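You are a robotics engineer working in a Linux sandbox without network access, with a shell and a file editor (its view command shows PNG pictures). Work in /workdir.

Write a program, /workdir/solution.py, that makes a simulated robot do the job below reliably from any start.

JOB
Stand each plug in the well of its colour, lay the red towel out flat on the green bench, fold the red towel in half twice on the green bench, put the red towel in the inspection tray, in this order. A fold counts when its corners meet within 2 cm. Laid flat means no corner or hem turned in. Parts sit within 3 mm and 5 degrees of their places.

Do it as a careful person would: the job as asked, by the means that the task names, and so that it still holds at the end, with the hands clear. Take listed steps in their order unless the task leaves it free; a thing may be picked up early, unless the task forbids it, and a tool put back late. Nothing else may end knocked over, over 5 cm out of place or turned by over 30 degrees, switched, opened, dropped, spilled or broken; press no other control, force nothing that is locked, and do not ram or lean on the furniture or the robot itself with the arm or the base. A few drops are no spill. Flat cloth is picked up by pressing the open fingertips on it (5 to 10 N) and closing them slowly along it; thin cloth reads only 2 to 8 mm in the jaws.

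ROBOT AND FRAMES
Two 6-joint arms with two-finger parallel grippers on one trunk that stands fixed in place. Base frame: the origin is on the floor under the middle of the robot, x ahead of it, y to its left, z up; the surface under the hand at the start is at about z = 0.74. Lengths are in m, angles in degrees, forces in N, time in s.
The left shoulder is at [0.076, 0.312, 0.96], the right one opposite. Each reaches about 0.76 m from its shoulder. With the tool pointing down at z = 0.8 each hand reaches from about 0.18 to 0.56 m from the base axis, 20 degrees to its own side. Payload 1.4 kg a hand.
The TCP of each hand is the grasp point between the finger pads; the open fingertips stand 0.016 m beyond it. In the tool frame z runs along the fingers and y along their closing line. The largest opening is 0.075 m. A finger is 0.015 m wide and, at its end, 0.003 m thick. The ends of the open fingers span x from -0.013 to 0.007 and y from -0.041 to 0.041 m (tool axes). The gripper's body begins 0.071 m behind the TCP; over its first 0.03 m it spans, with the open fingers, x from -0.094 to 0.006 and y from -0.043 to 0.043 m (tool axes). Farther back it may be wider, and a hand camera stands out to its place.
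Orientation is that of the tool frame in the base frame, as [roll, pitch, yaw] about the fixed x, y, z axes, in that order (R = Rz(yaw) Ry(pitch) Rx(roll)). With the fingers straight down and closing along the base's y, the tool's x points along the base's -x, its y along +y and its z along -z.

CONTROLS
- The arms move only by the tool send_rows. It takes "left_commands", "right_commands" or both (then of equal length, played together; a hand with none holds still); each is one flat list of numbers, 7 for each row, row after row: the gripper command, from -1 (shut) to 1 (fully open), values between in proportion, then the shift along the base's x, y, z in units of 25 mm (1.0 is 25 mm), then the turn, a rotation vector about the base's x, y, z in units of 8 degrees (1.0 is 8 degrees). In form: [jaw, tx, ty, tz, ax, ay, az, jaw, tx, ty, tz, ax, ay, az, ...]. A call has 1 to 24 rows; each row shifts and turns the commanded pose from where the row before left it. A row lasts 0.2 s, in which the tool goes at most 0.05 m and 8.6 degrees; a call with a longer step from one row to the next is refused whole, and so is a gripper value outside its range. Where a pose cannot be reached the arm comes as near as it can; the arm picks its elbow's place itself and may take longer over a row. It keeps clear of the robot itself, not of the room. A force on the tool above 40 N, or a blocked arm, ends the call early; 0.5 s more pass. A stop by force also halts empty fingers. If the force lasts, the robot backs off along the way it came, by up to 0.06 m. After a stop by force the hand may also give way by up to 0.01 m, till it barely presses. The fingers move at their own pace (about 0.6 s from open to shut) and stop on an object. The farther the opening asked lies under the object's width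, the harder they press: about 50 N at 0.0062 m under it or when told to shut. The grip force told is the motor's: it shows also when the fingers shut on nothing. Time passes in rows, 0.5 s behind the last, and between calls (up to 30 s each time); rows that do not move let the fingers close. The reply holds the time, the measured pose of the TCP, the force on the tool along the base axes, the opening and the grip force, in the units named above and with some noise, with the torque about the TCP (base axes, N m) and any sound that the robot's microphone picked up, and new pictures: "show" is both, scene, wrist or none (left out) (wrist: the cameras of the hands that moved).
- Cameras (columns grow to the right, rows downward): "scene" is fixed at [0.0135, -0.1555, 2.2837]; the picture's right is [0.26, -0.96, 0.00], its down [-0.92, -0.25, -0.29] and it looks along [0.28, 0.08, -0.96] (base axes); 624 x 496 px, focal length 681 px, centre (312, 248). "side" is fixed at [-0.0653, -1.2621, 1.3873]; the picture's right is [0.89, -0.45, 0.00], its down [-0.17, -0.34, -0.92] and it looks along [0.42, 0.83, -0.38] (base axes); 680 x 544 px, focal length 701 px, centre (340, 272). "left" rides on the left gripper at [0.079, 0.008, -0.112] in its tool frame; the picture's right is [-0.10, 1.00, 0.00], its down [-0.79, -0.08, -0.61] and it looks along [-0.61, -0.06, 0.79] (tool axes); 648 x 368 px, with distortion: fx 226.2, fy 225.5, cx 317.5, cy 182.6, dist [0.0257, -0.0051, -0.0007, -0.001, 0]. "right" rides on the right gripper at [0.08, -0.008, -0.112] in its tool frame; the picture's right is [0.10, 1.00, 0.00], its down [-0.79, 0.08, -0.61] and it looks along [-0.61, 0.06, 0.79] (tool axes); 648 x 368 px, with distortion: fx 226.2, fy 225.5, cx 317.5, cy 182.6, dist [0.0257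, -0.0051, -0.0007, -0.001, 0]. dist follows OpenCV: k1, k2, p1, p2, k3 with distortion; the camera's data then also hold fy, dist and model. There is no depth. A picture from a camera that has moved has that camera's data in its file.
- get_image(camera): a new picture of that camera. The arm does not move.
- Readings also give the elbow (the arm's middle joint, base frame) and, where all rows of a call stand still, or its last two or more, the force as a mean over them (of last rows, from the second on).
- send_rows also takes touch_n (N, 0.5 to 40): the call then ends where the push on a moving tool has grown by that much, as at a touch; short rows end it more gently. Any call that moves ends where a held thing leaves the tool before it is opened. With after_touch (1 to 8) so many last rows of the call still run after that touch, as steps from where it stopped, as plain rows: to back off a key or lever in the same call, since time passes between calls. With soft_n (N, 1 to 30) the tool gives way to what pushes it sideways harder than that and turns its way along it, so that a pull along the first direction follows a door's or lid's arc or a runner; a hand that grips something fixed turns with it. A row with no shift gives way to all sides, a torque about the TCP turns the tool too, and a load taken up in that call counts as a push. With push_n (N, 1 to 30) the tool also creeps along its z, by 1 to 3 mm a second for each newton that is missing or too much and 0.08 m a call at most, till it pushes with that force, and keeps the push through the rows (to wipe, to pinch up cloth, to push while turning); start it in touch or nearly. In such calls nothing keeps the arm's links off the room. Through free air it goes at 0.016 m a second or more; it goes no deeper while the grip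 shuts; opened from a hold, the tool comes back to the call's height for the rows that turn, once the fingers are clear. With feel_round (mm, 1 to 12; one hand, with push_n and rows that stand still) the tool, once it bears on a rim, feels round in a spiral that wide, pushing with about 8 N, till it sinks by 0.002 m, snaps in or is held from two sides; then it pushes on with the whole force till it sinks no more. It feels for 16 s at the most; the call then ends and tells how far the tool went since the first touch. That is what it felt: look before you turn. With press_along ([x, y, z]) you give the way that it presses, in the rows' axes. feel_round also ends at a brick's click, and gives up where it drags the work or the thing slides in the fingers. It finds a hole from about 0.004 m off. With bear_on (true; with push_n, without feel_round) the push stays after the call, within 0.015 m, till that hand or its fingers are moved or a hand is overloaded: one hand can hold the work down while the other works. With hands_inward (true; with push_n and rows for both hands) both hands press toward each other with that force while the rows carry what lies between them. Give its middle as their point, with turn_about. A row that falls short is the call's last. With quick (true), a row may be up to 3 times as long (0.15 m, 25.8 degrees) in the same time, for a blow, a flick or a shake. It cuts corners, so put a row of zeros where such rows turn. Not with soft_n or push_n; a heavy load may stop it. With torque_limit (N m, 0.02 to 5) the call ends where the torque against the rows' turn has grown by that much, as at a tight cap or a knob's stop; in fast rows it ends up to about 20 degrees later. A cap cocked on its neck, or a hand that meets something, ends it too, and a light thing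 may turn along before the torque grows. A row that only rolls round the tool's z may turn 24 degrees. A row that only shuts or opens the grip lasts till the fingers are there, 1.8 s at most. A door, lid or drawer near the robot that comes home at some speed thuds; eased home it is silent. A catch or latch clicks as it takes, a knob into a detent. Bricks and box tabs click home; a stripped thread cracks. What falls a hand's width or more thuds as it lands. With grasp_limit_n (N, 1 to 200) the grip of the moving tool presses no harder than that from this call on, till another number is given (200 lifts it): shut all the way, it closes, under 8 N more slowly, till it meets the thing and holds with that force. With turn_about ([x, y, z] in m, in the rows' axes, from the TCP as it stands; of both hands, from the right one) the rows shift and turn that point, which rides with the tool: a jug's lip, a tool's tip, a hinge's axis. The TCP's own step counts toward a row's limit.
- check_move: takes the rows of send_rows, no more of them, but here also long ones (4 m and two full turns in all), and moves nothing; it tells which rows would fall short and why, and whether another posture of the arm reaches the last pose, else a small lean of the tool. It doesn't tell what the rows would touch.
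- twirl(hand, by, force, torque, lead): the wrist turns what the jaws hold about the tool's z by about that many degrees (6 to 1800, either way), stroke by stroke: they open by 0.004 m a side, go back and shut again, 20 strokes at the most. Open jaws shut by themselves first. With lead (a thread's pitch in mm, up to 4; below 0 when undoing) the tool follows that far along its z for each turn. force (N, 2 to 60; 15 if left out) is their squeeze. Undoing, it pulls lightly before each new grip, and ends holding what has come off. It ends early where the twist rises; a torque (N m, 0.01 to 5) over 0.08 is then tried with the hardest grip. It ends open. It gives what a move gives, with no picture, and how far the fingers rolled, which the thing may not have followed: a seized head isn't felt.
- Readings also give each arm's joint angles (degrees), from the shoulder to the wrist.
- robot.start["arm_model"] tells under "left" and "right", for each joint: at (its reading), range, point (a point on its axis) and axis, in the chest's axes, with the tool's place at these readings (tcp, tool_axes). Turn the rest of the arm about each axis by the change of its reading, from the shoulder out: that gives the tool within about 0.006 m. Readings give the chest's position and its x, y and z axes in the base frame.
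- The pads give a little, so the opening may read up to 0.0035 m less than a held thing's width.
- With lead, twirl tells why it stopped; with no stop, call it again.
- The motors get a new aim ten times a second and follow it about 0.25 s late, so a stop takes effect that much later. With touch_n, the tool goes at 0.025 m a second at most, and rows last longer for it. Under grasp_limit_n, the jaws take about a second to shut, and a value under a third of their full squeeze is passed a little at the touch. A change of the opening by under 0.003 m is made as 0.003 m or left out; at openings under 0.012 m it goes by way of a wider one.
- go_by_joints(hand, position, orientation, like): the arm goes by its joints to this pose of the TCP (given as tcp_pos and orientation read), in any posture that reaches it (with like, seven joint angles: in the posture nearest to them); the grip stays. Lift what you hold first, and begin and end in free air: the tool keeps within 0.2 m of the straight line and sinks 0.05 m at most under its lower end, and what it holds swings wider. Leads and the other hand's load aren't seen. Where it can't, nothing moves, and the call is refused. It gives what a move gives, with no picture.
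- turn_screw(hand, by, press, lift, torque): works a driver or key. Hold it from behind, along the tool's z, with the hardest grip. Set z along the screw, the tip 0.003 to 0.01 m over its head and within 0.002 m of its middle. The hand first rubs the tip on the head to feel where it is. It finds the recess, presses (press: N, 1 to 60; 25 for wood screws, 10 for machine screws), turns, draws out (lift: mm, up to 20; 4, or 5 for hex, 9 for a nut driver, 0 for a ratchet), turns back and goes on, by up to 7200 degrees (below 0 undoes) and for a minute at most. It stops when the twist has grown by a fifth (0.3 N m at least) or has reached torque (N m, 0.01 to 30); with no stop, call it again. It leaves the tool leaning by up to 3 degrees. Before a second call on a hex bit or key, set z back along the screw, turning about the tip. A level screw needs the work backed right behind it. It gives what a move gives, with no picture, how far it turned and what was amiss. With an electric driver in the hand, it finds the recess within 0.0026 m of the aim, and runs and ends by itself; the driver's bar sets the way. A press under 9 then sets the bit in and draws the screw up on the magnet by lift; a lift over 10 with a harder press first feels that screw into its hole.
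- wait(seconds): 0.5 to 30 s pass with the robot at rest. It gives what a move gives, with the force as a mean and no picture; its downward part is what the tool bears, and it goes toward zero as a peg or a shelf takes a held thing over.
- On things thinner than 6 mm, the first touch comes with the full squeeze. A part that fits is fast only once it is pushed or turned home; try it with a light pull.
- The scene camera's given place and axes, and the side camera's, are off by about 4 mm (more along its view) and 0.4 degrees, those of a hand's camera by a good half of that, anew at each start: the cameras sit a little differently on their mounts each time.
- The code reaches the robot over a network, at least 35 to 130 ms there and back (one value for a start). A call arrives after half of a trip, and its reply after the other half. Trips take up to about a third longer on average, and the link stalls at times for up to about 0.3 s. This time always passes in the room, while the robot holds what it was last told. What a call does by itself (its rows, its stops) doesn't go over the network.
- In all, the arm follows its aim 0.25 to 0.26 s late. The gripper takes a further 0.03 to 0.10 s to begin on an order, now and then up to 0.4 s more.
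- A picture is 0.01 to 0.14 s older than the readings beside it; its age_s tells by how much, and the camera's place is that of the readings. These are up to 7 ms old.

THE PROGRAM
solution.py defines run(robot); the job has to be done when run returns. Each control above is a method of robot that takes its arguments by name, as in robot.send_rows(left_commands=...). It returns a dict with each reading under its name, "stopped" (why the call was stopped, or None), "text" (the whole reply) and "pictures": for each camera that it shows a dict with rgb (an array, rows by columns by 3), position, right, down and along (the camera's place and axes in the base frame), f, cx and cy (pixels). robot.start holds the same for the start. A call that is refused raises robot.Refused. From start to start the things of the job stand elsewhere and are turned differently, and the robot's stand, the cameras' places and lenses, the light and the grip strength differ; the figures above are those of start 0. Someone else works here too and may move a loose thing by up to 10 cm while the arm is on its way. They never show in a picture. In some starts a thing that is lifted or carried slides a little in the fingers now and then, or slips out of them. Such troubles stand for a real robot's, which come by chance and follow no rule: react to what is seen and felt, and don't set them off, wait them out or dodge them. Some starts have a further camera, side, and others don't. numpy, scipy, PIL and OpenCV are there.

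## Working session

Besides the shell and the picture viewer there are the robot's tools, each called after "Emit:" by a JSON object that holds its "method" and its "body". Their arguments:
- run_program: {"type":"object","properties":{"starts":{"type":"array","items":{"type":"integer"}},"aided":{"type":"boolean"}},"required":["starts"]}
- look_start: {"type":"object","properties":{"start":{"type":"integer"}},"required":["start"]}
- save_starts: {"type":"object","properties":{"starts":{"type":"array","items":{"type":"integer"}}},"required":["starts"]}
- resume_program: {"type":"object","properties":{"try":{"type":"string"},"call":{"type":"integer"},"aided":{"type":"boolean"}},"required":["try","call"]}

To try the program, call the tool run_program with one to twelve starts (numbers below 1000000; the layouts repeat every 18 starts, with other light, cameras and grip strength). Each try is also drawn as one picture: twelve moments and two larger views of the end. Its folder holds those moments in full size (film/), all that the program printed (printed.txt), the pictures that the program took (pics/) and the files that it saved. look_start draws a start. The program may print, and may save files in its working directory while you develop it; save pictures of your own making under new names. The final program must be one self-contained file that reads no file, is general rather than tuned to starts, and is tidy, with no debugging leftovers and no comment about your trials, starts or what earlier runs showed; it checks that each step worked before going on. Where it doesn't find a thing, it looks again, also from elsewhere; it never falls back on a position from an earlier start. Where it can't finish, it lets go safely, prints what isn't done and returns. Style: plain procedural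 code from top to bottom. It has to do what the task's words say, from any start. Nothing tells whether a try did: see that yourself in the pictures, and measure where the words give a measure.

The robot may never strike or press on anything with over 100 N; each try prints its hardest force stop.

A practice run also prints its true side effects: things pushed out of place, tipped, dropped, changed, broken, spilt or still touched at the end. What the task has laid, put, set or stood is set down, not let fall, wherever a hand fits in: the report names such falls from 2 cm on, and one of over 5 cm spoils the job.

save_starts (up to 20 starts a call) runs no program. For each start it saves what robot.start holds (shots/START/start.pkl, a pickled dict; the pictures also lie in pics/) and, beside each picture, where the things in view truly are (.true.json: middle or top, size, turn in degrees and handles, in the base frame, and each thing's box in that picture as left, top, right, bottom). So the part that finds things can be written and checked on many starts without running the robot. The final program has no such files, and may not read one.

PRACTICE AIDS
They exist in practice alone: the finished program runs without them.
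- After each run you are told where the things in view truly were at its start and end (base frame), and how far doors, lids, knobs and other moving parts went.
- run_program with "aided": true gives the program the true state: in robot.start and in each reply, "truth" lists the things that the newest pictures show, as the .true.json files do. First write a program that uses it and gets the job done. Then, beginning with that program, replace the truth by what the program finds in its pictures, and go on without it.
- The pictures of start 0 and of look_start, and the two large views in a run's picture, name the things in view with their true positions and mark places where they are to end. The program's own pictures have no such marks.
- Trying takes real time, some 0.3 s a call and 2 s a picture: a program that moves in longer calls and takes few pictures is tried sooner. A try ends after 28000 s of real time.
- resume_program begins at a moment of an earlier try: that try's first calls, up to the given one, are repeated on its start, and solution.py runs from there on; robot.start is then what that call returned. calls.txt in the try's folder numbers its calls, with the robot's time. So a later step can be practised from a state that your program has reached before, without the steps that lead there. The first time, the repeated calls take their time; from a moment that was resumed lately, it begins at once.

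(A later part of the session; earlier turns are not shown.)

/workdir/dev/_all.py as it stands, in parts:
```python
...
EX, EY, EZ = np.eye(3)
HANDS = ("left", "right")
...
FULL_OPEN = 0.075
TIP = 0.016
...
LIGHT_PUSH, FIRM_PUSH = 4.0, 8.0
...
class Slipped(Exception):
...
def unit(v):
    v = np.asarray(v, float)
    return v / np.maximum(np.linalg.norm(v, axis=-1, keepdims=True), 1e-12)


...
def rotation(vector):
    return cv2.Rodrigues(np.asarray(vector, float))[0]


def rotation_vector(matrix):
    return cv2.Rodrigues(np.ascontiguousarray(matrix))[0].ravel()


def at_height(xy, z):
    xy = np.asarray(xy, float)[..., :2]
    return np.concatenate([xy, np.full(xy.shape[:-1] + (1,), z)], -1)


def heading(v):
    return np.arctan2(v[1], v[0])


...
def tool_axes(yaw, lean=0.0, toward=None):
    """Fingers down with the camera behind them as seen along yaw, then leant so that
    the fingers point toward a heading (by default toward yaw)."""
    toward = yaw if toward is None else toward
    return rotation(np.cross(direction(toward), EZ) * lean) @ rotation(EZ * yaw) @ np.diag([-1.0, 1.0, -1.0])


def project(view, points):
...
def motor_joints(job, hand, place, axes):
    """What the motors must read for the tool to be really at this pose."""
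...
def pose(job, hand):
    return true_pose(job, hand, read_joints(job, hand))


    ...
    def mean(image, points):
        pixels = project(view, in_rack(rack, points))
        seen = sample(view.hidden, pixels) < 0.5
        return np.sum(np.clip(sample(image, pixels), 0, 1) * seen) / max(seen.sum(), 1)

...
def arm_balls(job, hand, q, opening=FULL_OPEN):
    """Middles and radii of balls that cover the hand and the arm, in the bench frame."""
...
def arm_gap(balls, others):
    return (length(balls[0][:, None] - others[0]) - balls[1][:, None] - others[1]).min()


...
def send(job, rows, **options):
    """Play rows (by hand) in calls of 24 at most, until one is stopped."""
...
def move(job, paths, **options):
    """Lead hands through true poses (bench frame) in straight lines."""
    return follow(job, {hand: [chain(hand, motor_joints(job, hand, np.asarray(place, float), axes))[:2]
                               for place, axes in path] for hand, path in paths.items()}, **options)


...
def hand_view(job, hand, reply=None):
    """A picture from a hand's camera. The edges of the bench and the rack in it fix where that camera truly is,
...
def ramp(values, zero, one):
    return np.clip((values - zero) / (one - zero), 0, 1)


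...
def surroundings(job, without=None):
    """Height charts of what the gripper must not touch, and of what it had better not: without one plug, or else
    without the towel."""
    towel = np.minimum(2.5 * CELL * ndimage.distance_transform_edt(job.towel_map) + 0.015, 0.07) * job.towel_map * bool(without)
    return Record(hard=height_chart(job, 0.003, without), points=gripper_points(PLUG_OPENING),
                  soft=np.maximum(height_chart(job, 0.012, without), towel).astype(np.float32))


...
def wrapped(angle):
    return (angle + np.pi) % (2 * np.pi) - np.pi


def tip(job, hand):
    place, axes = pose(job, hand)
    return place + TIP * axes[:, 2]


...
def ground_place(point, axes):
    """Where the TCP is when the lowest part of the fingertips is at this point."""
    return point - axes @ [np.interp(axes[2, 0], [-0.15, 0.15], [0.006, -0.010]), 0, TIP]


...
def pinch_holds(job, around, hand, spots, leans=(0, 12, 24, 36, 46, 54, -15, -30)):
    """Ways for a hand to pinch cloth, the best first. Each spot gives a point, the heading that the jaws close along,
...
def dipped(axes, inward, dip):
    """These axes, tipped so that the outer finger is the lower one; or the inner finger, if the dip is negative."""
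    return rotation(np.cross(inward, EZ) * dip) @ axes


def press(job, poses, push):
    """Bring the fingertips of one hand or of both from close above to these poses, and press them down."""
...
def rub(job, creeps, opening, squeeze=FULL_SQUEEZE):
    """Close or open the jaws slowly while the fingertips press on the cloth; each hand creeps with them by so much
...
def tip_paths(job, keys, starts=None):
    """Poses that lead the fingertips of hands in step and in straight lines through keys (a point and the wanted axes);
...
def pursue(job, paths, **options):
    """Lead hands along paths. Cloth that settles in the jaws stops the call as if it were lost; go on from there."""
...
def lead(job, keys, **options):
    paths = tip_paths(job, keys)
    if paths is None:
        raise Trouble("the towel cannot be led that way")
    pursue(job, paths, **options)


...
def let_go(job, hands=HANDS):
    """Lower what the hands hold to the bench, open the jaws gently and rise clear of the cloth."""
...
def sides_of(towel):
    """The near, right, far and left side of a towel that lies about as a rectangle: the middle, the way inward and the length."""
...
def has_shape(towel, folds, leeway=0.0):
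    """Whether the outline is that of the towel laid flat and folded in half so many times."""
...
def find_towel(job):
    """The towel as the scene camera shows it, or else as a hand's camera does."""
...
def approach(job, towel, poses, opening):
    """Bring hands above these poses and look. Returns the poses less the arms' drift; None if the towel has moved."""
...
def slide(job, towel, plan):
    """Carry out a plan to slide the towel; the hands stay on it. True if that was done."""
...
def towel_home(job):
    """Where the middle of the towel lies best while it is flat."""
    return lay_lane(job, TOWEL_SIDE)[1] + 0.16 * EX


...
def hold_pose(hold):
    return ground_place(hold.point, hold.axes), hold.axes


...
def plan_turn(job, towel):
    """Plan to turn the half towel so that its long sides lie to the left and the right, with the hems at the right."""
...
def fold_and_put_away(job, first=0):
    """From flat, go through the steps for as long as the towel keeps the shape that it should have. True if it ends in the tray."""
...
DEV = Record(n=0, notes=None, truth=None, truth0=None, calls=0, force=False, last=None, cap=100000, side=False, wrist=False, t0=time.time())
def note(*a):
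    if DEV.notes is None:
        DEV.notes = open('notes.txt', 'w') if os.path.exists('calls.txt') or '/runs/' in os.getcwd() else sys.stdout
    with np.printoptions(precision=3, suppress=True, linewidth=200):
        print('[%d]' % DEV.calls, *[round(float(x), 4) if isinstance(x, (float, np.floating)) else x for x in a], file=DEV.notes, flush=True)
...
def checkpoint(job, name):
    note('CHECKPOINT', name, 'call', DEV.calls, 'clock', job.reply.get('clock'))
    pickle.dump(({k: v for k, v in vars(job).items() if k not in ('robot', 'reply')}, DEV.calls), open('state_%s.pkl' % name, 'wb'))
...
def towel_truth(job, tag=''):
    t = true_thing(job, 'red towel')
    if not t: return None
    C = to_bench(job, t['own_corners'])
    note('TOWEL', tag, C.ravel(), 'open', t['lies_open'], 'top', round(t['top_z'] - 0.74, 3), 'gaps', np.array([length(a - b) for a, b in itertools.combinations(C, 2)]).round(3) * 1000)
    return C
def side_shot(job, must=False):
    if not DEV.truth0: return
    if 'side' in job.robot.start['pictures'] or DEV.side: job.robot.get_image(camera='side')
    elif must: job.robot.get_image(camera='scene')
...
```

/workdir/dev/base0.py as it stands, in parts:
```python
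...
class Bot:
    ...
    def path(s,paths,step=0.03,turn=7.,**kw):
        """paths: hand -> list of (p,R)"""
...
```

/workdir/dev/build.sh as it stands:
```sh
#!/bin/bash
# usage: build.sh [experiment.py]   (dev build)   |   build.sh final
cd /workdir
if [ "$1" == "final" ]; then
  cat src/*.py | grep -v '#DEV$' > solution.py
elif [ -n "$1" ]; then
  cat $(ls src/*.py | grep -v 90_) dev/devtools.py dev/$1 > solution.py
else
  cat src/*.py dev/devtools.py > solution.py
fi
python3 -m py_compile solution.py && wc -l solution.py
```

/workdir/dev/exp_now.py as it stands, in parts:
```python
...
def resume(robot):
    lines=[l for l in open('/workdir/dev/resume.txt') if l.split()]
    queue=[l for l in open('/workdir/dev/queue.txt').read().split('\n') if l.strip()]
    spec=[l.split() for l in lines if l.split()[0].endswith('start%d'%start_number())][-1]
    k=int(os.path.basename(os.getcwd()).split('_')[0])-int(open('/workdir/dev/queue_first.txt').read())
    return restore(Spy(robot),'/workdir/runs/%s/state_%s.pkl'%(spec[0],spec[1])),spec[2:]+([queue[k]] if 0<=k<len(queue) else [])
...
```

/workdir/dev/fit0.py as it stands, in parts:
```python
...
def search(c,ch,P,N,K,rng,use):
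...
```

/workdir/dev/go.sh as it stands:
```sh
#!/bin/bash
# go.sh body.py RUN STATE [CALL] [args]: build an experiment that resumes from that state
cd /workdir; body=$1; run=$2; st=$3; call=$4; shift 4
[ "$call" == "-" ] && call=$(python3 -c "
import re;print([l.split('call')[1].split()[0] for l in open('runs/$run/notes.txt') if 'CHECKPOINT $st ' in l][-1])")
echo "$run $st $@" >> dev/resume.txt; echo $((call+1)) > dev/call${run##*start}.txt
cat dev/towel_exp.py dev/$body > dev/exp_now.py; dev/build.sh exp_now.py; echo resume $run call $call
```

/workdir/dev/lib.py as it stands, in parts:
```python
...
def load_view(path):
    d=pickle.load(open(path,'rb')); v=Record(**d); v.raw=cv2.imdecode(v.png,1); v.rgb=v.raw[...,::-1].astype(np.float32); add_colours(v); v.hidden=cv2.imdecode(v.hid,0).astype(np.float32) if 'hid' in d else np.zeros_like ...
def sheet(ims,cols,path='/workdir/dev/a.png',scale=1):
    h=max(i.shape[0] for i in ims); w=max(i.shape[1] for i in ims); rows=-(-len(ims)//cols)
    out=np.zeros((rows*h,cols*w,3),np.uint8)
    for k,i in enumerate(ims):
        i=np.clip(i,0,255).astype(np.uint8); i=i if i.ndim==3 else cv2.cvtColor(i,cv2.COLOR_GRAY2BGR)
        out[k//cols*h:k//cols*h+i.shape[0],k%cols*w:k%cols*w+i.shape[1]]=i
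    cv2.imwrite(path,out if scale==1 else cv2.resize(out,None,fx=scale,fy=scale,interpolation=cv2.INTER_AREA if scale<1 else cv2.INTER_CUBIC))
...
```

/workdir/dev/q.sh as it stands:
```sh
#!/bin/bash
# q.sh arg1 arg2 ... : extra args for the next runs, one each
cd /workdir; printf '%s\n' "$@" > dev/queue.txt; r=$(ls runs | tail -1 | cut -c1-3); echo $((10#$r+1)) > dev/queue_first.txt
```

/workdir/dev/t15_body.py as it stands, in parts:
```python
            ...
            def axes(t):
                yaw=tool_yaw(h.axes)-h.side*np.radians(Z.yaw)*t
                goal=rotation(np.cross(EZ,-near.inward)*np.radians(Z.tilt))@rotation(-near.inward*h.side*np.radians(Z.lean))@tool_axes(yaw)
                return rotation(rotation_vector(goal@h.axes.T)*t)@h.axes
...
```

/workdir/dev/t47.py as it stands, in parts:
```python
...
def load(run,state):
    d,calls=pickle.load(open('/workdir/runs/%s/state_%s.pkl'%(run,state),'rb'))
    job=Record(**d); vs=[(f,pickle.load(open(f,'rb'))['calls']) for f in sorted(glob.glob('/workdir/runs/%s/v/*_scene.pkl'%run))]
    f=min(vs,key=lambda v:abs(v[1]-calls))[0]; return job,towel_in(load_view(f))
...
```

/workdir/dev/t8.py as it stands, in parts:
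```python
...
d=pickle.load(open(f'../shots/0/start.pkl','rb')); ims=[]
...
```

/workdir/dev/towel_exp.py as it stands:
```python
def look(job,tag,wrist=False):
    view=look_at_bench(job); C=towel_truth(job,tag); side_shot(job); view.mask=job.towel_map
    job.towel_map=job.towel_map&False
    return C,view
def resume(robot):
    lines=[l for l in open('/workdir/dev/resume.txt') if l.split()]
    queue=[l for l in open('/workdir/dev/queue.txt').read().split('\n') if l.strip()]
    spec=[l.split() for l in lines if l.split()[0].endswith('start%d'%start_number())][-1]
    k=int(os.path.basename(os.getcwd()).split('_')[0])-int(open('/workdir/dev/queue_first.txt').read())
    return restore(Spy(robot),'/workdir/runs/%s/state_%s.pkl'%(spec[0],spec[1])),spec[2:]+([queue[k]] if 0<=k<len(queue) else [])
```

View /workdir/dev/a.png

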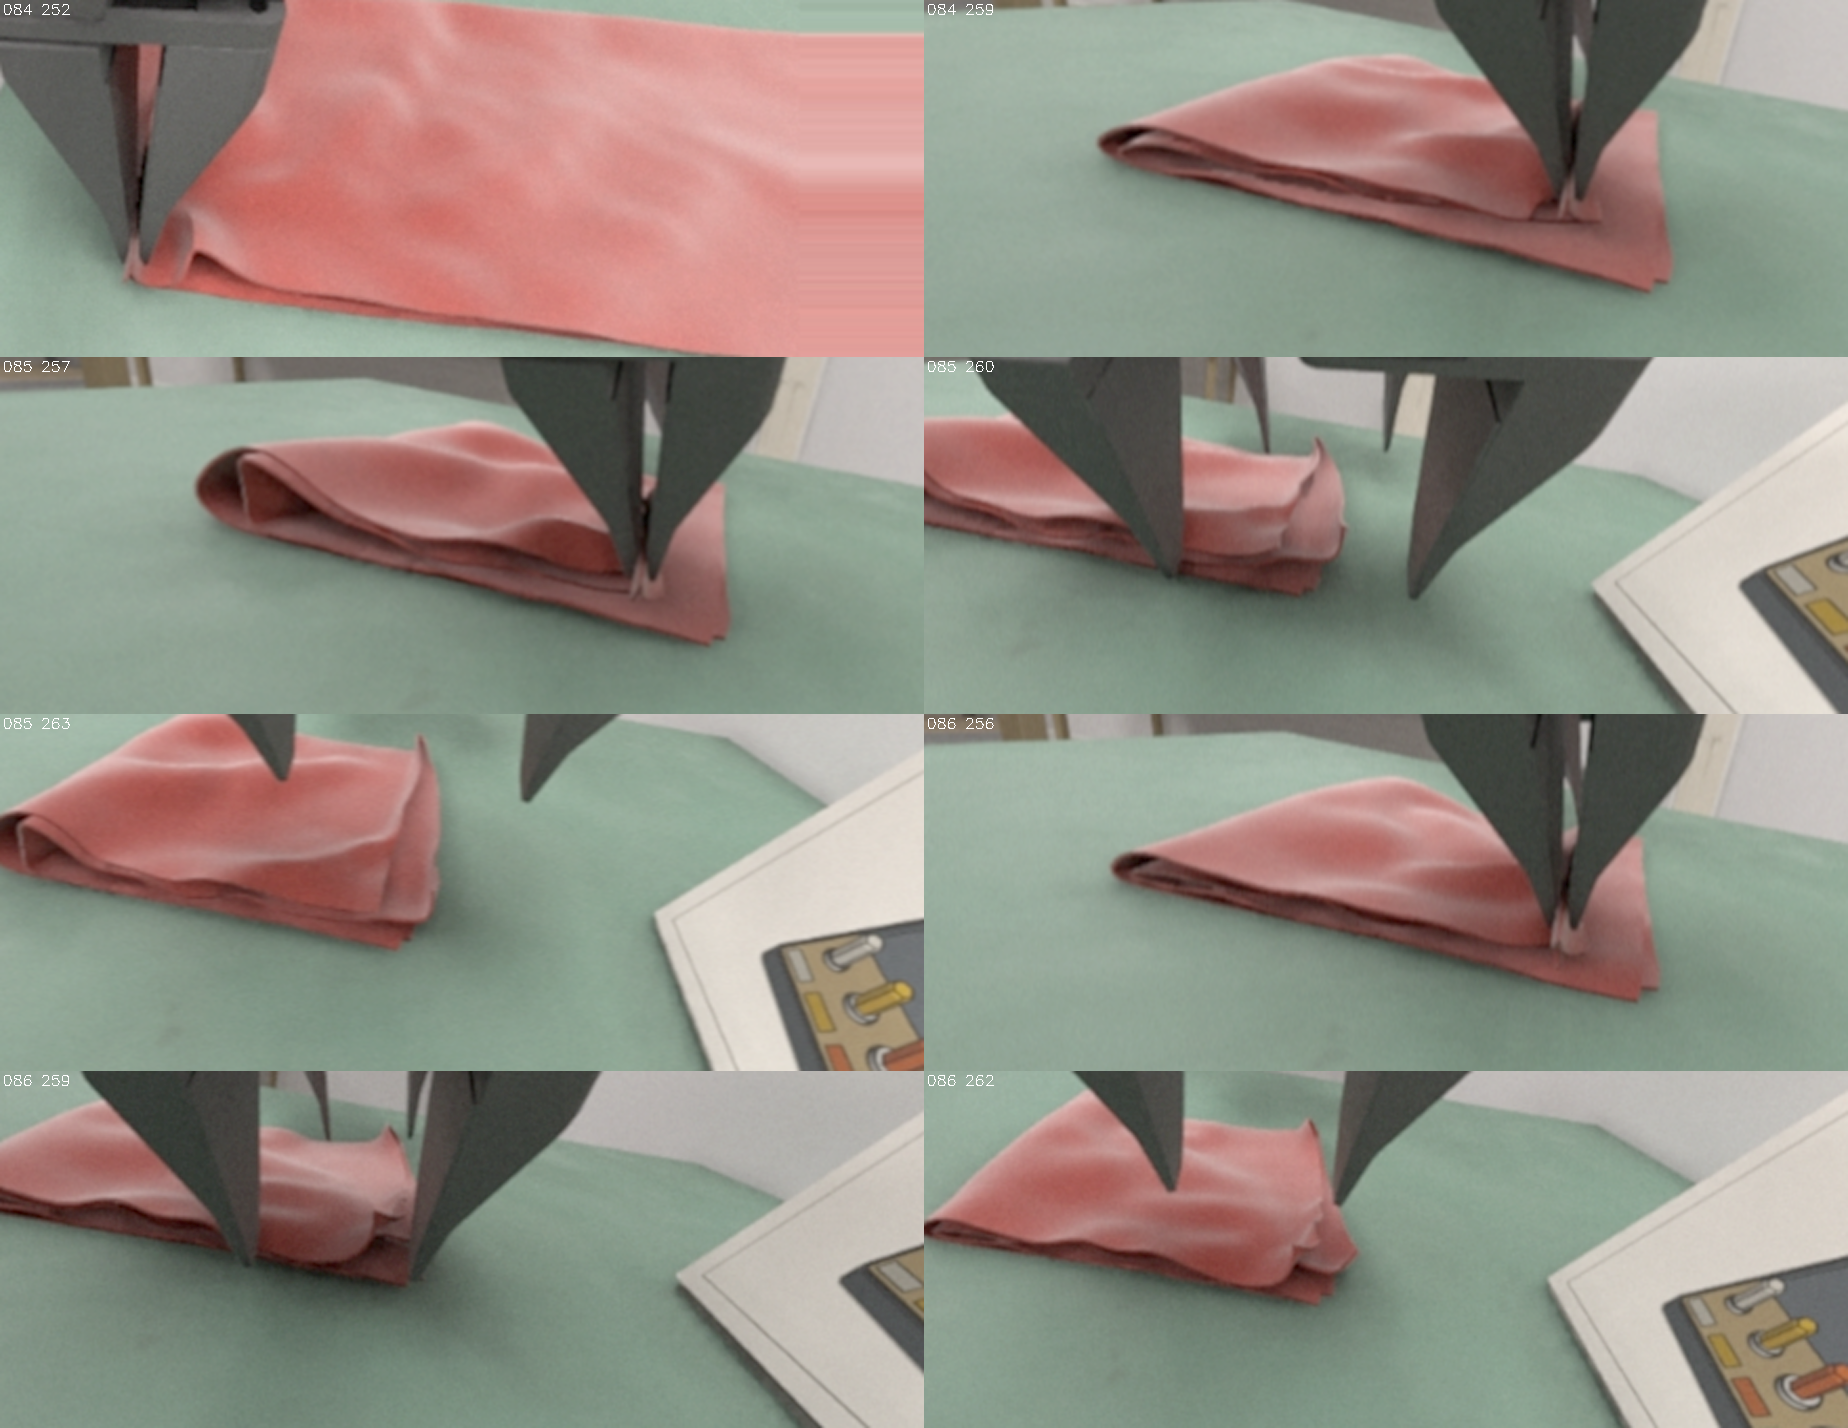

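```bash
cd /workdir; cat > dev/f2s.py <<'E'
import re,glob,sys,numpy as np
np.set_printoptions(linewidth=200,suppress=True)
for f in sorted(sum((glob.glob('/workdir/runs/%s*/notes.txt'%p) for p in sys.argv[1:]),[])):
    L=open(f).read().split('\n'); w=[]; on=False; last=None
    for l in L:
        if 'FOLD 1' in l: on=True; w=[]; before=last
        if on and 'pinched' in l: w.append(float(re.search(r' w ([\d.]+)',l).group(1))*1000)
        m=re.search(r'TOWEL (\w*) \[([^\]]*)\].*gaps \[([^\]]*)\]',l)
        if m:
            C=np.array(m.group(2).split(),float).reshape(4,3)*1000; last=np.array(m.group(3).split(),float)
            if on and m.group(1)=='look':
                if last.max()<100: print(f.split('/')[3],'w',np.round(w,1),'before',np.sort(before)[:2] if before is not None else None,'x',np.round(C[:,0]-C[:,0].mean()),'y',np.round(C[:,1]-C[:,1].mean()),'z',C[:,2].round(),'max',last.max())
                else: print(f.split('/')[3],'w',np.round(w,1),'none')
                on=False
E
python3 dev/f2s.py 06 07 | cut -c1-200
```

```text
061_start5 w [1.5 2.6] before [8. 9.] x [ -4.  -8.  30. -18.] y [-19.   8.  14.  -2.] z [6. 1. 3. 3.] max 52.0
063_start5 w [5.1 4.4] before [8. 9.] x [-3.  3.  4. -4.] y [-10.   7.   3.   0.] z [7. 6. 5. 4.] max 18.0
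064_start23 w [4.3 4. ] none
064_start26 w [ 3.8 10.8 53.5 53.5  3.8 11.1 53.7 54.   4.1  3.5 53.7 54.3  3.8  3.5 53.5 54.3  3.8  4.1] before [ 7. 29.] x [ 19.   3.  -4. -17.] y [ 10.  18. -11. -18.] z [9. 9. 1. 3.] max 46.0
065_start36 w [ 5.8 12.6] none
065_start42 w [ 4.2 12.6] before [ 9. 13.] x [ -3. -24.  38. -11.] y [-37.  40.  37. -40.] z [15.  1.  9. 14.] max 91.0
069_start41 w [2.2 2.2] none
070_start41 w [4.7 6.2] before [29. 47.] x [ 14.   2.  -0. -15.] y [  0. -11. -13.  24.] z [ 1.  8. 10. 11.] max 40.0
071_start41 w [4. 4.] before [4. 5.] x [ 14.  -2. -10.  -2.] y [10. -1. -8. -2.] z [6. 4. 4. 2.] max 30.0
072_start57 w [ 2.8  3.1 43.4 43.7] none
072_start57 w [ 3.4 10.9 51.2 51.2] none
072_start57 w [4.  4.3] before [ 4. 16.] x [  8.   6.  -2. -12.] y [ 8.  2. -6. -3.] z [14.  7.  1. 10.] max 23.0
072_start60 w [3.4 3.5] before [ 9. 16.] x [ 10. -19.  -1.   9.] y [  1. -17.   9.   6.] z [2. 1. 1. 1.] max 36.0
072_start61 w [ 2.8  2.5 44.3 44. ] none
072_start61 w [ 3.4  2.5 50.8 51.2] none
072_start61 w [3.1 3.1] none
072_start65 w [3.5 4. ] before [4. 7.] x [-8. -0.  6.  4.] y [-4.  2.  4. -2.] z [2. 1. 1. 9.] max 16.0
073_start41 w [3.4 3.1] before [5. 5.] x [ 23.   1. -14. -11.] y [ 13.   4. -12.  -5.] z [3. 1. 6. 3.] max 45.0
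074_start41 w [29.8 29.5 16.4 16.7  3.7  2.5] before [5. 5.] x [ 40.   7. -10. -38.] y [ 28. -22. -44.  38.] z [4. 1. 9. 1.] max 87.0
```

```bash
cd /workdir; grep TOWEL runs/073_start41/notes.txt | head -8 | cut -c1-200;  grep TOWEL runs/082_start41/notes.txt | head -8 | cut -c1-200; python3 - <<'E'
import sys,glob,cv2,numpy as np
sys.path.insert(0,'/workdir/dev')
from lib import *
ims=[]
for r in ('084','085','086'):
  for f in sorted(glob.glob('/workdir/runs/%s*/v/*_right.pkl'%r))[1:3 if r=='084' else 2]:
    v=load_view(f); p,ax=v.tool; t=p+TIP*ax[:,2]; c=project(v,t)
    i=cv2.getRectSubPix(v.raw,(90,70),(float(c[0]),float(c[1])))[::-1,::-1]; i=cv2.resize(i,None,fx=8,fy=8,interpolation=cv2.INTER_LANCZOS4)
    i=np.ascontiguousarray(np.clip(255*(i/255.)**0.6,0,255).astype(np.uint8)); cv2.putText(i,'%s %d'%(r,v.calls),(2,14),0,0.5,(255,255,255),1); ims.append(i)
sheet(ims,2)
E
```

```text
[183] TOWEL look [-0.325  0.347  0.001  0.028  0.299  0.001 -0.019 -0.048  0.001 -0.371  0.     0.001] open 0.99 top 0.008 gaps [356. 500. 350. 350. 499. 355.]
[198] TOWEL pleat [-0.305  0.347  0.001  0.014  0.301  0.001 -0.037 -0.049  0.001 -0.355 -0.001  0.004] open 0.91 top 0.017 gaps [322. 478. 352. 354. 477. 322.]
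[201] TOWEL carried [ 0.03   0.348  0.021  0.046  0.339  0.028  0.031 -0.002  0.032  0.018  0.005  0.022] open 0.14 top 0.194 gaps [ 20. 350. 343. 341. 335.  18.]
[204] TOWEL carried [-0.117  0.35   0.001 -0.112  0.348  0.002 -0.114 -0.003  0.001 -0.113  0.002  0.001] open 0.5 top 0.025 gaps [  5. 353. 348. 351. 346.   5.]
[211] TOWEL look [-0.118  0.35   0.001 -0.113  0.348  0.002 -0.115 -0.003  0.001 -0.113  0.002  0.001] open 0.5 top 0.01 gaps [  5. 353. 348. 351. 346.   5.]
[230] TOWEL look [ 0.016  0.098  0.001  0.014  0.093  0.001 -0.34   0.085  0.001 -0.335  0.083  0.001] open 0.51 top 0.01 gaps [  5. 356. 351. 354. 349.   5.]
[247] TOWEL pleat [ 0.003  0.095  0.001 -0.001  0.091  0.002 -0.301  0.073  0.001 -0.305  0.075  0.002] open 0.45 top 0.028 gaps [  6. 305. 309. 301. 304.   5.]
[250] TOWEL carried [0.056 0.1   0.005 0.057 0.085 0.032 0.048 0.077 0.031 0.055 0.086 0.032] open 0.07 top 0.196 gaps [31. 36. 30. 12.  2. 11.]
[214] TOWEL look [-0.118  0.35   0.001 -0.113  0.348  0.002 -0.115 -0.003  0.001 -0.113  0.002  0.001] open 0.5 top 0.01 gaps [  5. 353. 348. 351. 346.   5.]
[233] TOWEL look [ 0.031  0.093  0.001  0.029  0.088  0.001 -0.323  0.088  0.001 -0.318  0.086  0.001] open 0.5 top 0.01 gaps [  5. 354. 349. 352. 347.   5.]
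[252] TOWEL pinch [ 0.022  0.1    0.001  0.019  0.096  0.001 -0.301  0.094  0.013 -0.305  0.089  0.   ] open 0.48 top 0.019 gaps [  5. 323. 327. 320. 324.  14.]
[254] TOWEL top [ 0.022  0.1    0.001  0.02   0.096  0.001 -0.162  0.088  0.106 -0.239  0.187  0.001] open 0.34 top 0.106 gaps [  4. 212. 275. 210. 275. 164.]
[259] TOWEL laid [ 0.032  0.1    0.001  0.03   0.096  0.001  0.002  0.092  0.025 -0.089  0.2    0.014] open 0.24 top 0.029 gaps [  4.  39. 158.  37. 159. 142.]
[262] TOWEL opened [ 0.03   0.1    0.002  0.027  0.098  0.002 -0.017  0.098  0.019 -0.088  0.203  0.014] open 0.23 top 0.035 gaps [  4.  50. 157.  47. 156. 127.]
[265] TOWEL risen [ 0.03   0.101  0.001  0.027  0.098  0.002 -0.021  0.099  0.007 -0.088  0.203  0.014] open 0.23 top 0.035 gaps [  4.  51. 157.  48. 156. 124.]
[271] TOWEL look [ 0.03   0.101  0.001  0.027  0.098  0.002 -0.021  0.099  0.007 -0.088  0.203  0.014] open 0.23 top 0.035 gaps [  4.  51. 157.  48. 156. 124.]
```

View /workdir/dev/a.png

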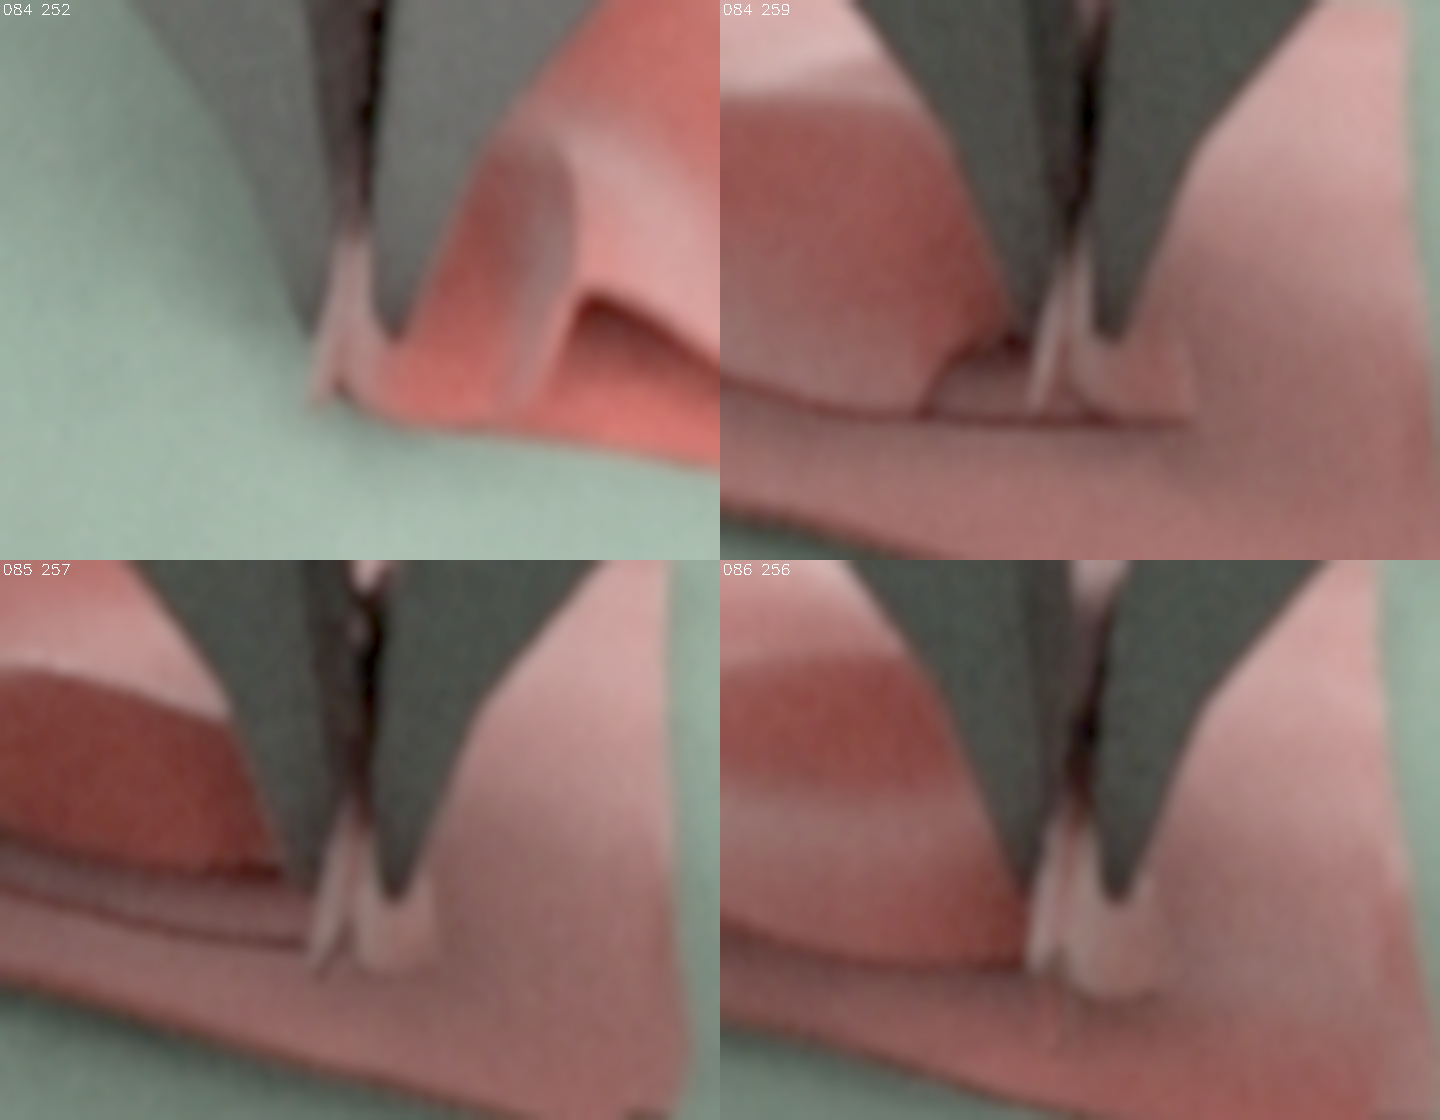

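```bash
cd /workdir; cat dev/t63.py; cat > dev/t22_body.py <<'E'
Z=Record(squeeze=25, tilt=0, low=0.018, ahead=0.0, wide=0.05, tray=False, rows=3, shots=True, slack=0.010, aside=0.008, top=0.10, back=0.0, turn=False, hem='right', away=((0.0,0.012),(0.0,0.07)), steps=False)
H=Record(phi=90, px=0.010, py=0.036, opening=0.050, dip=0.05, creep=0.5, leans=(0,), out=15)
F=Record(phi=0, px=0.028, py=0.016, opening=0.050, dip=0.05, creep=0.5, leans=(22,30,38,46), out=30)
def end_holds(job,around,hand,corner,goal,side,S):
    way=unit(goal-corner); closing=np.cos(np.radians(S.phi))*way+np.sin(np.radians(S.phi))*side
    pin=corner+S.px*way+S.py*side; point=pin-S.opening/2*closing; grip=point+S.creep*S.opening*closing
    spot=Record(point=point,closing=heading(closing),opening=S.opening,cost=0.0,grip=grip,creep=S.creep*closing,
                end=goal-(S.px-(0.5-S.creep)*0.02*closing@way-Z.ahead)*way+(S.py-(0.5-S.creep)*0.02*closing@side+Z.slack/2-Z.aside*(1 if hand==Z.hem else -1))*side)
    holds=[Record(**{**vars(h),'axes':dipped(h.axes,closing,S.dip),'lean':lean}) for lean in S.leans for h in pinch_holds(job,around,hand,[spot],[lean])]
    for h in holds:
        land=rotation(np.cross(EZ,way)*np.radians(Z.tilt))@tool_axes(h.yaw,np.radians(S.out),heading(side))
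        h.keys=[(at_height(grip+share*(h.end-grip),z),rotation(rotation_vector(land@h.axes.T)*t)@h.axes) for share,z,t in ((0.02,0.03,0),(0.2,0.8*Z.top,0.4),(0.5,Z.top,0.7),(0.8,0.7*Z.top,1),(0.96,Z.low+0.015,1),(1,Z.low,1))]
    return holds
def plan_flip(job,towel):
    around=surroundings(job); near,right,far,left=sides_of(towel); across=np.cross(EZ,near.inward)
    choices=[end_holds(job,around,hand,near.tip+s*near.span/2*across,far.tip+s*far.span/2*np.cross(far.inward,EZ),-s*across,H if hand==Z.hem else F) for hand,s in zip(HANDS,(1,-1))]
    plans=[]
    for holds in itertools.product(*choices):
        gap=min(arm_gap(*[arm_balls(job,h.hand,motor_joints(job,h.hand,ground_place(h.point+k*h.creep*h.opening,h.axes),h.axes),h.opening*(1-k)) for h in holds]) for k in (0,1))
        if gap>0.004: plans.append(Record(cost=sum(h.cost for h in holds)+4*ramp(gap,0.025,0.004),gap=gap,holds=holds,way=near.inward,keys={h.hand:h.keys for h in holds},starts={h.hand:hold_pose(h) for h in holds}))
    for plan in sorted(plans,key=lambda p:p.cost)[:8]:
        plan.paths=tip_paths(job,plan.keys,{h.hand:(ground_place(h.grip,h.axes),h.axes) for h in plan.holds})
        if plan.paths:
            note('PLAN',plan.cost,plan.gap,[(h.point,round(np.degrees(wrapped(h.yaw))),h.lean,h.end) for h in plan.holds],[plan.paths[h][-1][1][:,2] for h in HANDS])
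            return plan
    note('NOPLAN',len(plans),[len(c) for c in choices])
def shot(job,tag,hand=None):
    if Z.shots:
        if hand: hand_view(job,hand)
        else: side_shot(job,True)
        towel_truth(job,tag)
    note('  at',[(tip(job,h),job.reply[h+'_grip_width']) for h in HANDS])
def flip(job,towel):
    plan=plan_flip(job,towel); h=Z.hem
    poses = approach(job, towel, plan.starts, H.opening)
    creeps = {hold.hand: hold.creep for hold in plan.holds}
    press(job, poses, FIRM_PUSH)
    for w in Z.steps or (): 
        shot(job,'closing',h); now=job.reply[h+'_grip_width']
        send(job,{k:[[2*w/FULL_OPEN-1,*job.frame@c*(now-w)/0.025,0,0,0]]+[[2*w/FULL_OPEN-1,0,0,0,0,0,0]]*2 for k,c in creeps.items()},push_n=FIRM_PUSH,press_along=[0,0,-1])
    rub(job, creeps, 0.0, Z.squeeze); shot(job,'pinch',h)
    pursue(job,{k:p[:-1] for k,p in plan.paths.items()},speed=0.10,rest=1)
    move(job,{k:p[-1:] for k,p in plan.paths.items()},speed=0.06,rest=2)
    shot(job,'laid',h); job.plan=plan; release(job,plan)
def release(job,plan):
    h=Z.hem; steps=np.linspace(0,Z.wide,Z.rows+1)[1:]
    for k in HANDS: job.arms[k].opening=Z.wide
    send(job,{k.hand:[[2*w/FULL_OPEN-1,*job.frame@(-unit(k.creep)*Z.back*Z.wide/Z.rows)/0.025,0,0,0] for w in steps] for k in plan.holds}); shot(job,'opened',h)
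    lead(job,{k:[(tip(job,k)+on*plan.way+up*EZ,pose(job,k)[1]) for on,up in Z.away] for k in HANDS},speed=0.06); shot(job,'risen',h)
def run(robot):
    job,args=resume(robot)
    DEV.force=True
    for a in args:
        if "=" in a: exec(a,globals())
    note('Z',vars(Z),vars(H),vars(F))
    if Z.turn: towel=find_towel(job); slide(job,towel,plan_turn(job,towel)); let_go(job)
    towel=find_towel(job); has_shape(towel,1); flip(job,towel)
    let_go(job); towel=find_towel(job); has_shape(towel,2); checkpoint(job,'q')
    if Z.tray: note('RESULT',fold_and_put_away(job,4))
E
cat dev/t47.py
```

```text
import sys; sys.path.insert(0,'/workdir/dev')
from t47 import *
import _all
src=open('/workdir/dev/t22_body.py').read()
exec(src[:src.index('def run')],vars(_all)); Z=_all.Z
for a in sys.argv[1:]: exec(a)
for run,st in (('082_start41','h'),('072_start65','f2'),('072_start60','f2'),('072_start57','f2'),('072_start61','f2')):
    job,towel=load(run,st); job.towel_map=job.towel_map&False
    if st=='f2':
        d=(towel_home(job)+0.008*EX-towel.middle)
        towel.outline=towel.outline+d; towel.points=towel.points+d; towel.middle=towel.middle+d
    print(run,towel.middle,end=' '); _all.plan_flip(job,towel)
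import sys; sys.path.insert(0,'/workdir/dev')
from lib import *
import time
def load(run,state):
    d,calls=pickle.load(open('/workdir/runs/%s/state_%s.pkl'%(run,state),'rb'))
    job=Record(**d); vs=[(f,pickle.load(open(f,'rb'))['calls']) for f in sorted(glob.glob('/workdir/runs/%s/v/*_scene.pkl'%run))]
    f=min(vs,key=lambda v:abs(v[1]-calls))[0]; return job,towel_in(load_view(f))
if __name__=='__main__':
  for run,st in (('064_start27','s407'),('064_start35','s362'),('064_start32','s328'),('064_start24',None)):
    if not st: continue
    job,towel=load(run,st); t=time.time(); p=plan_overhang(job,towel); print(run,p and p.cost,time.time()-t, has_shape(towel,0))
    for x in (-0.19,-0.1):
        pts={h:np.array([x,towel_home(job)[1]+s*0.116,0]) for h,s in zip(HANDS,(1,-1))}
        p=plan_slide(job,pts,(pts['left']+pts['right'])/2,[(towel_home(job)+0.131*EX,0.0)]); print('  pull',p and p.cost)
  job,towel=load('058_start5','f4')
  for v in ({},dict(opening=0.054, inset=0.016, along=True, short=0.018, high=0.09)):
    vars(PLEATS[2]).update(v); p=plan_tray(job,towel); print(p and (p.cost,[(h.point,np.degrees(h.yaw),np.degrees(np.arccos(-h.axes[2,2]))) for h in p.holds]))
```

```bash
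cd /workdir; cat > dev/t63.py <<'E'
import sys; sys.path.insert(0,'/workdir/dev')
from t47 import *
import _all
src=open('/workdir/dev/t22_body.py').read()
runs=(('082_start41','h'),('072_start65','f2'),('072_start60','f2'),('072_start57','f2'),('072_start61','f2'))
if sys.argv[1]=='1': runs=runs[:1]
for a in sys.argv[2:]:
  exec(src[:src.index('def run')],vars(_all)); exec(a,vars(_all)); print(a)
  for run,st in runs:
    job,towel=load(run,st); job.towel_map=job.towel_map&False
    if st=='f2':
        d=(towel_home(job)+0.008*EX-towel.middle)
        towel.outline=towel.outline+d; towel.points=towel.points+d; towel.middle=towel.middle+d
    print('  ',run,end=' '); _all.plan_flip(job,towel)
E
python3 dev/t63.py 1 "pass" "F.px=0.036" "F.phi=90;F.px=0.01;F.py=0.026;F.leans=(0,15,30,-15);F.out=20" "H.phi=45;H.px=H.py=0.027" "H.phi=0;H.px=0.036;H.py=0.016;H.dip=0.01;H.out=30" "H.phi=0;H.px=0.05;H.py=0.016;H.opening=0.044;H.dip=0;H.creep=0;H.out=30" | sed 's/array//g; s/  */ /g' | cut -c1-260
```

```text
pass
 082_start41 [0] NOPLAN 0 [0, 1]
F.px=0.036
 082_start41 [0] PLAN 8.0868 0.0227 [(([-0.313, 0.244, 0. ]), -89, 38, ([-0.002, 0.236, 0. ])), (([-0.311, 0.099, 0. ]), 1, 0, ([0.019, 0.124, 0. ]))] [([ 0.171, -0.572, -0.802]), ([ 0.397, 0.44 , -0.805])]
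F.phi=90;F.px=0.01;F.py=0.026;F.leans=(0,15,30,-15);F.out=20
 082_start41 [0] NOPLAN 0 [2, 1]
H.phi=45;H.px=H.py=0.027
 082_start41 [0] NOPLAN 0 [0, 2]
H.phi=0;H.px=0.036;H.py=0.016;H.dip=0.01;H.out=30
 082_start41 [0] NOPLAN 0 [0, 1]
H.phi=0;H.px=0.05;H.py=0.016;H.opening=0.044;H.dip=0;H.creep=0;H.out=30
 082_start41 [0] NOPLAN 0 [0, 1]
```

```bash
cd /workdir; sed -i 's/F=Record(phi=0, px=0.028/F=Record(phi=0, px=0.034/' dev/t22_body.py; python3 dev/t63.py 1 "pass" "F.phi=90;F.px=0.01;F.py=0.026;F.leans=(0,15,30,45,-15,-30);F.out=20" "H.phi=45;H.px=H.py=0.027" "H.phi=0;H.px=0.036;H.py=0.016;H.dip=0.01;H.out=30" "H.phi=0;H.px=0.05;H.py=0.016;H.opening=F.opening=0.044;H.dip=0;H.creep=0;H.out=30" "F.phi=-45;F.px=0.03;F.py=-0.0;F.leans=(0,15,30,45)" "F.phi=45;F.px=0.025;F.py=0.025;F.leans=(0,15,30,45)"| sed 's/array//g; s/  */ /g' | cut -c1-260
```

```text
pass
 082_start41 [0] PLAN 8.0493 0.0229 [(([-0.315, 0.244, 0. ]), -89, 38, ([0. , 0.237, 0. ])), (([-0.311, 0.099, 0. ]), 1, 0, ([0.019, 0.124, 0. ]))] [([ 0.171, -0.572, -0.802]), ([ 0.397, 0.44 , -0.805])]
F.phi=90;F.px=0.01;F.py=0.026;F.leans=(0,15,30,45,-15,-30);F.out=20
 082_start41 [0] NOPLAN 0 [3, 1]
H.phi=45;H.px=H.py=0.027
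 082_start41 [0] PLAN 4.0948 0.0164 [(([-0.315, 0.244, 0. ]), -89, 22, ([0. , 0.237, 0. ])), (([-0.312, 0.097, 0. ]), -44, 0, ([0.002, 0.115, 0. ]))] [([ 0.171, -0.572, -0.802]), ([ 0.29 , 0.391, -0.873])]
H.phi=0;H.px=0.036;H.py=0.016;H.dip=0.01;H.out=30
 082_start41 [0] PLAN 10.3085 0.0113 [(([-0.315, 0.244, 0. ]), -89, 46, ([0. , 0.237, 0. ])), (([-0.31 , 0.104, 0. ]), 91, 0, ([-0.006, 0.104, 0. ]))] [([ 0.171, -0.572, -0.802]), ([ 0.098, 0.547, -0.831])]
H.phi=0;H.px=0.05;H.py=0.016;H.opening=F.opening=0.044;H.dip=0;H.creep=0;H.out=30
 082_start41 [0] PLAN 10.3276 0.0113 [(([-0.312, 0.244, 0. ]), -89, 46, ([0. , 0.237, 0. ])), (([-0.293, 0.104, 0. ]), 91, 0, ([-0.01 , 0.104, 0. ]))] [([ 0.171, -0.572, -0.802]), ([ 0.098, 0.547, -0.831])]
F.phi=-45;F.px=0.03;F.py=-0.0;F.leans=(0,15,30,45)
 082_start41 [0] NOPLAN 0 [2, 1]
F.phi=45;F.px=0.025;F.py=0.025;F.leans=(0,15,30,45)
 082_start41 [0] PLAN 6.5076 0.006 [(([-0.317, 0.252, 0. ]), 46, 0, ([0.009, 0.228, 0. ])), (([-0.311, 0.099, 0. ]), 1, 0, ([0.019, 0.124, 0. ]))] [([ 0.269, -0.618, -0.739]), ([ 0.397, 0.44 , -0.805])]
```

```bash
cd /workdir; dev/go.sh t22_body.py 082_start41 h 234 ""; dev/q.sh "Z.back=0.3" "H.phi=45;H.px=H.py=0.027;Z.wide=0.06;Z.back=0.3" "H.phi=0;H.px=0.036;H.py=0.016;H.dip=0.01;H.out=30;Z.wide=0.07;Z.back=0.3;Z.steps=(0.038,0.028,0.018)" "H.phi=0;H.px=0.05;H.py=0.016;H.opening=F.opening=0.044;H.dip=0;H.creep=0;H.out=30;Z.wide=0.07;Z.back=0.3"
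```

```text
2609 solution.py
resume 082_start41 call 234
```

Emit:
{"method": "resume_program", "body": {"try": "082_start41", "call": 234, "aided": true}}

```text
start 41: the program ran to its end; ended at 471 s after 30 calls; force stops 0; side effects: kt white on the floor; kt yellow on the floor; kt orange on the floor; kt green on the floor; kt blue on the floor; kt black on the floor; picture: runs/088_start41/film.png
truly, at the start (base frame, m): white setting plug middle [0.359, 0.187, 0.768], turned -33.0 degrees; yellow setting plug middle [0.316, 0.2, 0.768], turned -112.0 degrees; orange setting plug middle [0.542, 0.149, 0.768], turned 27.0 degrees; green setting plug middle [0.463, 0.13, 0.768], turned -95.0 degrees; blue setting plug middle [0.477, 0.247, 0.768], turned -91.0 degrees; black setting plug middle [0.356, 0.131, 0.768], turned -125.0 degrees; red towel middle [0.462, -0.087, 0.76], its own corners [[0.484, -0.096, 0.741], [0.523, -0.2, 0.755], [0.392, -0.033, 0.741], [0.467, 0.024, 0.741]], 21% lying open; green bench top [0.598, -0.18, 0.74], turned -90.0 degrees; inspection tray top [0.497, -0.47, 0.744], turned -90.0 degrees; inspection tray middle [0.458, -0.47, 0.752], turned -90.0 degrees
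truly, at the end (base frame, m): yellow setting plug middle [0.302, 0.302, 0.01], turned 57.0 degrees; red towel middle [0.548, -0.019, 0.746], its own corners [[0.626, -0.113, 0.741], [0.624, -0.118, 0.741], [0.609, -0.075, 0.771], [0.497, -0.015, 0.761]], 25% lying open; green bench top [0.598, -0.18, 0.74], turned -90.0 degrees; inspection tray top [0.497, -0.47, 0.744], turned -90.0 degrees; inspection tray middle [0.458, -0.47, 0.752], turned -90.0 degrees
```

Emit:
{"method": "resume_program", "body": {"try": "082_start41", "call": 234, "aided": true}}

```text
start 41: the program ran to its end; ended at 471 s after 32 calls; force stops 0; side effects: kt white on the floor; kt yellow on the floor; kt orange on the floor; kt green on the floor; kt blue on the floor; kt black on the floor; picture: runs/089_start41/film.png
truly, at the start (base frame, m): white setting plug middle [0.359, 0.187, 0.768], turned -33.0 degrees; yellow setting plug middle [0.316, 0.2, 0.768], turned -112.0 degrees; orange setting plug middle [0.542, 0.149, 0.768], turned 27.0 degrees; green setting plug middle [0.463, 0.13, 0.768], turned -95.0 degrees; blue setting plug middle [0.477, 0.247, 0.768], turned -91.0 degrees; black setting plug middle [0.356, 0.131, 0.768], turned -125.0 degrees; red towel middle [0.462, -0.087, 0.76], its own corners [[0.484, -0.096, 0.741], [0.523, -0.2, 0.755], [0.392, -0.033, 0.741], [0.467, 0.024, 0.741]], 21% lying open; green bench top [0.598, -0.18, 0.74], turned -90.0 degrees; inspection tray top [0.497, -0.47, 0.744], turned -90.0 degrees; inspection tray middle [0.458, -0.47, 0.752], turned -90.0 degrees
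truly, at the end (base frame, m): yellow setting plug middle [0.302, 0.302, 0.01], turned 57.0 degrees; red towel middle [0.538, -0.026, 0.745], its own corners [[0.634, -0.097, 0.741], [0.632, -0.102, 0.741], [0.584, -0.097, 0.758], [0.571, -0.089, 0.766]], 26% lying open; green bench top [0.598, -0.18, 0.74], turned -90.0 degrees; inspection tray top [0.497, -0.47, 0.744], turned -90.0 degrees; inspection tray middle [0.458, -0.47, 0.752], turned -90.0 degrees
```

Emit:
{"method": "resume_program", "body": {"try": "082_start41", "call": 234, "aided": true}}

```text
start 41: the program ran to its end; ended at 477 s after 39 calls; force stops 0; side effects: kt white on the floor; kt yellow on the floor; kt orange on the floor; kt green on the floor; kt blue on the floor; kt black on the floor; picture: runs/090_start41/film.png
truly, at the start (base frame, m): white setting plug middle [0.359, 0.187, 0.768], turned -33.0 degrees; yellow setting plug middle [0.316, 0.2, 0.768], turned -112.0 degrees; orange setting plug middle [0.542, 0.149, 0.768], turned 27.0 degrees; green setting plug middle [0.463, 0.13, 0.768], turned -95.0 degrees; blue setting plug middle [0.477, 0.247, 0.768], turned -91.0 degrees; black setting plug middle [0.356, 0.131, 0.768], turned -125.0 degrees; red towel middle [0.462, -0.087, 0.76], its own corners [[0.484, -0.096, 0.741], [0.523, -0.2, 0.755], [0.392, -0.033, 0.741], [0.467, 0.024, 0.741]], 21% lying open; green bench top [0.598, -0.18, 0.74], turned -90.0 degrees; inspection tray top [0.497, -0.47, 0.744], turned -90.0 degrees; inspection tray middle [0.458, -0.47, 0.752], turned -90.0 degrees
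truly, at the end (base frame, m): yellow setting plug middle [0.302, 0.302, 0.01], turned 57.0 degrees; red towel middle [0.52, -0.006, 0.744], its own corners [[0.621, -0.079, 0.741], [0.619, -0.085, 0.741], [0.594, -0.088, 0.764], [0.442, 0.001, 0.755]], 26% lying open; green bench top [0.598, -0.18, 0.74], turned -90.0 degrees; inspection tray top [0.497, -0.47, 0.744], turned -90.0 degrees; inspection tray middle [0.458, -0.47, 0.752], turned -90.0 degrees
```

Emit:
{"method": "resume_program", "body": {"try": "082_start41", "call": 234, "aided": true}}

```text
start 41: the program ran to its end; ended at 474 s after 33 calls; force stops 0; side effects: kt white on the floor; kt yellow on the floor; kt orange on the floor; kt green on the floor; kt blue on the floor; kt black on the floor; picture: runs/091_start41/film.png
truly, at the start (base frame, m): white setting plug middle [0.359, 0.187, 0.768], turned -33.0 degrees; yellow setting plug middle [0.316, 0.2, 0.768], turned -112.0 degrees; orange setting plug middle [0.542, 0.149, 0.768], turned 27.0 degrees; green setting plug middle [0.463, 0.13, 0.768], turned -95.0 degrees; blue setting plug middle [0.477, 0.247, 0.768], turned -91.0 degrees; black setting plug middle [0.356, 0.131, 0.768], turned -125.0 degrees; red towel middle [0.462, -0.087, 0.76], its own corners [[0.484, -0.096, 0.741], [0.523, -0.2, 0.755], [0.392, -0.033, 0.741], [0.467, 0.024, 0.741]], 21% lying open; green bench top [0.598, -0.18, 0.74], turned -90.0 degrees; inspection tray top [0.497, -0.47, 0.744], turned -90.0 degrees; inspection tray middle [0.458, -0.47, 0.752], turned -90.0 degrees
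truly, at the end (base frame, m): yellow setting plug middle [0.302, 0.302, 0.01], turned 57.0 degrees; red towel middle [0.527, -0.008, 0.746], its own corners [[0.617, -0.092, 0.741], [0.612, -0.099, 0.741], [0.571, -0.087, 0.75], [0.469, 0.013, 0.751]], 25% lying open; green bench top [0.598, -0.18, 0.74], turned -90.0 degrees; inspection tray top [0.497, -0.47, 0.744], turned -90.0 degrees; inspection tray middle [0.458, -0.47, 0.752], turned -90.0 degrees
```

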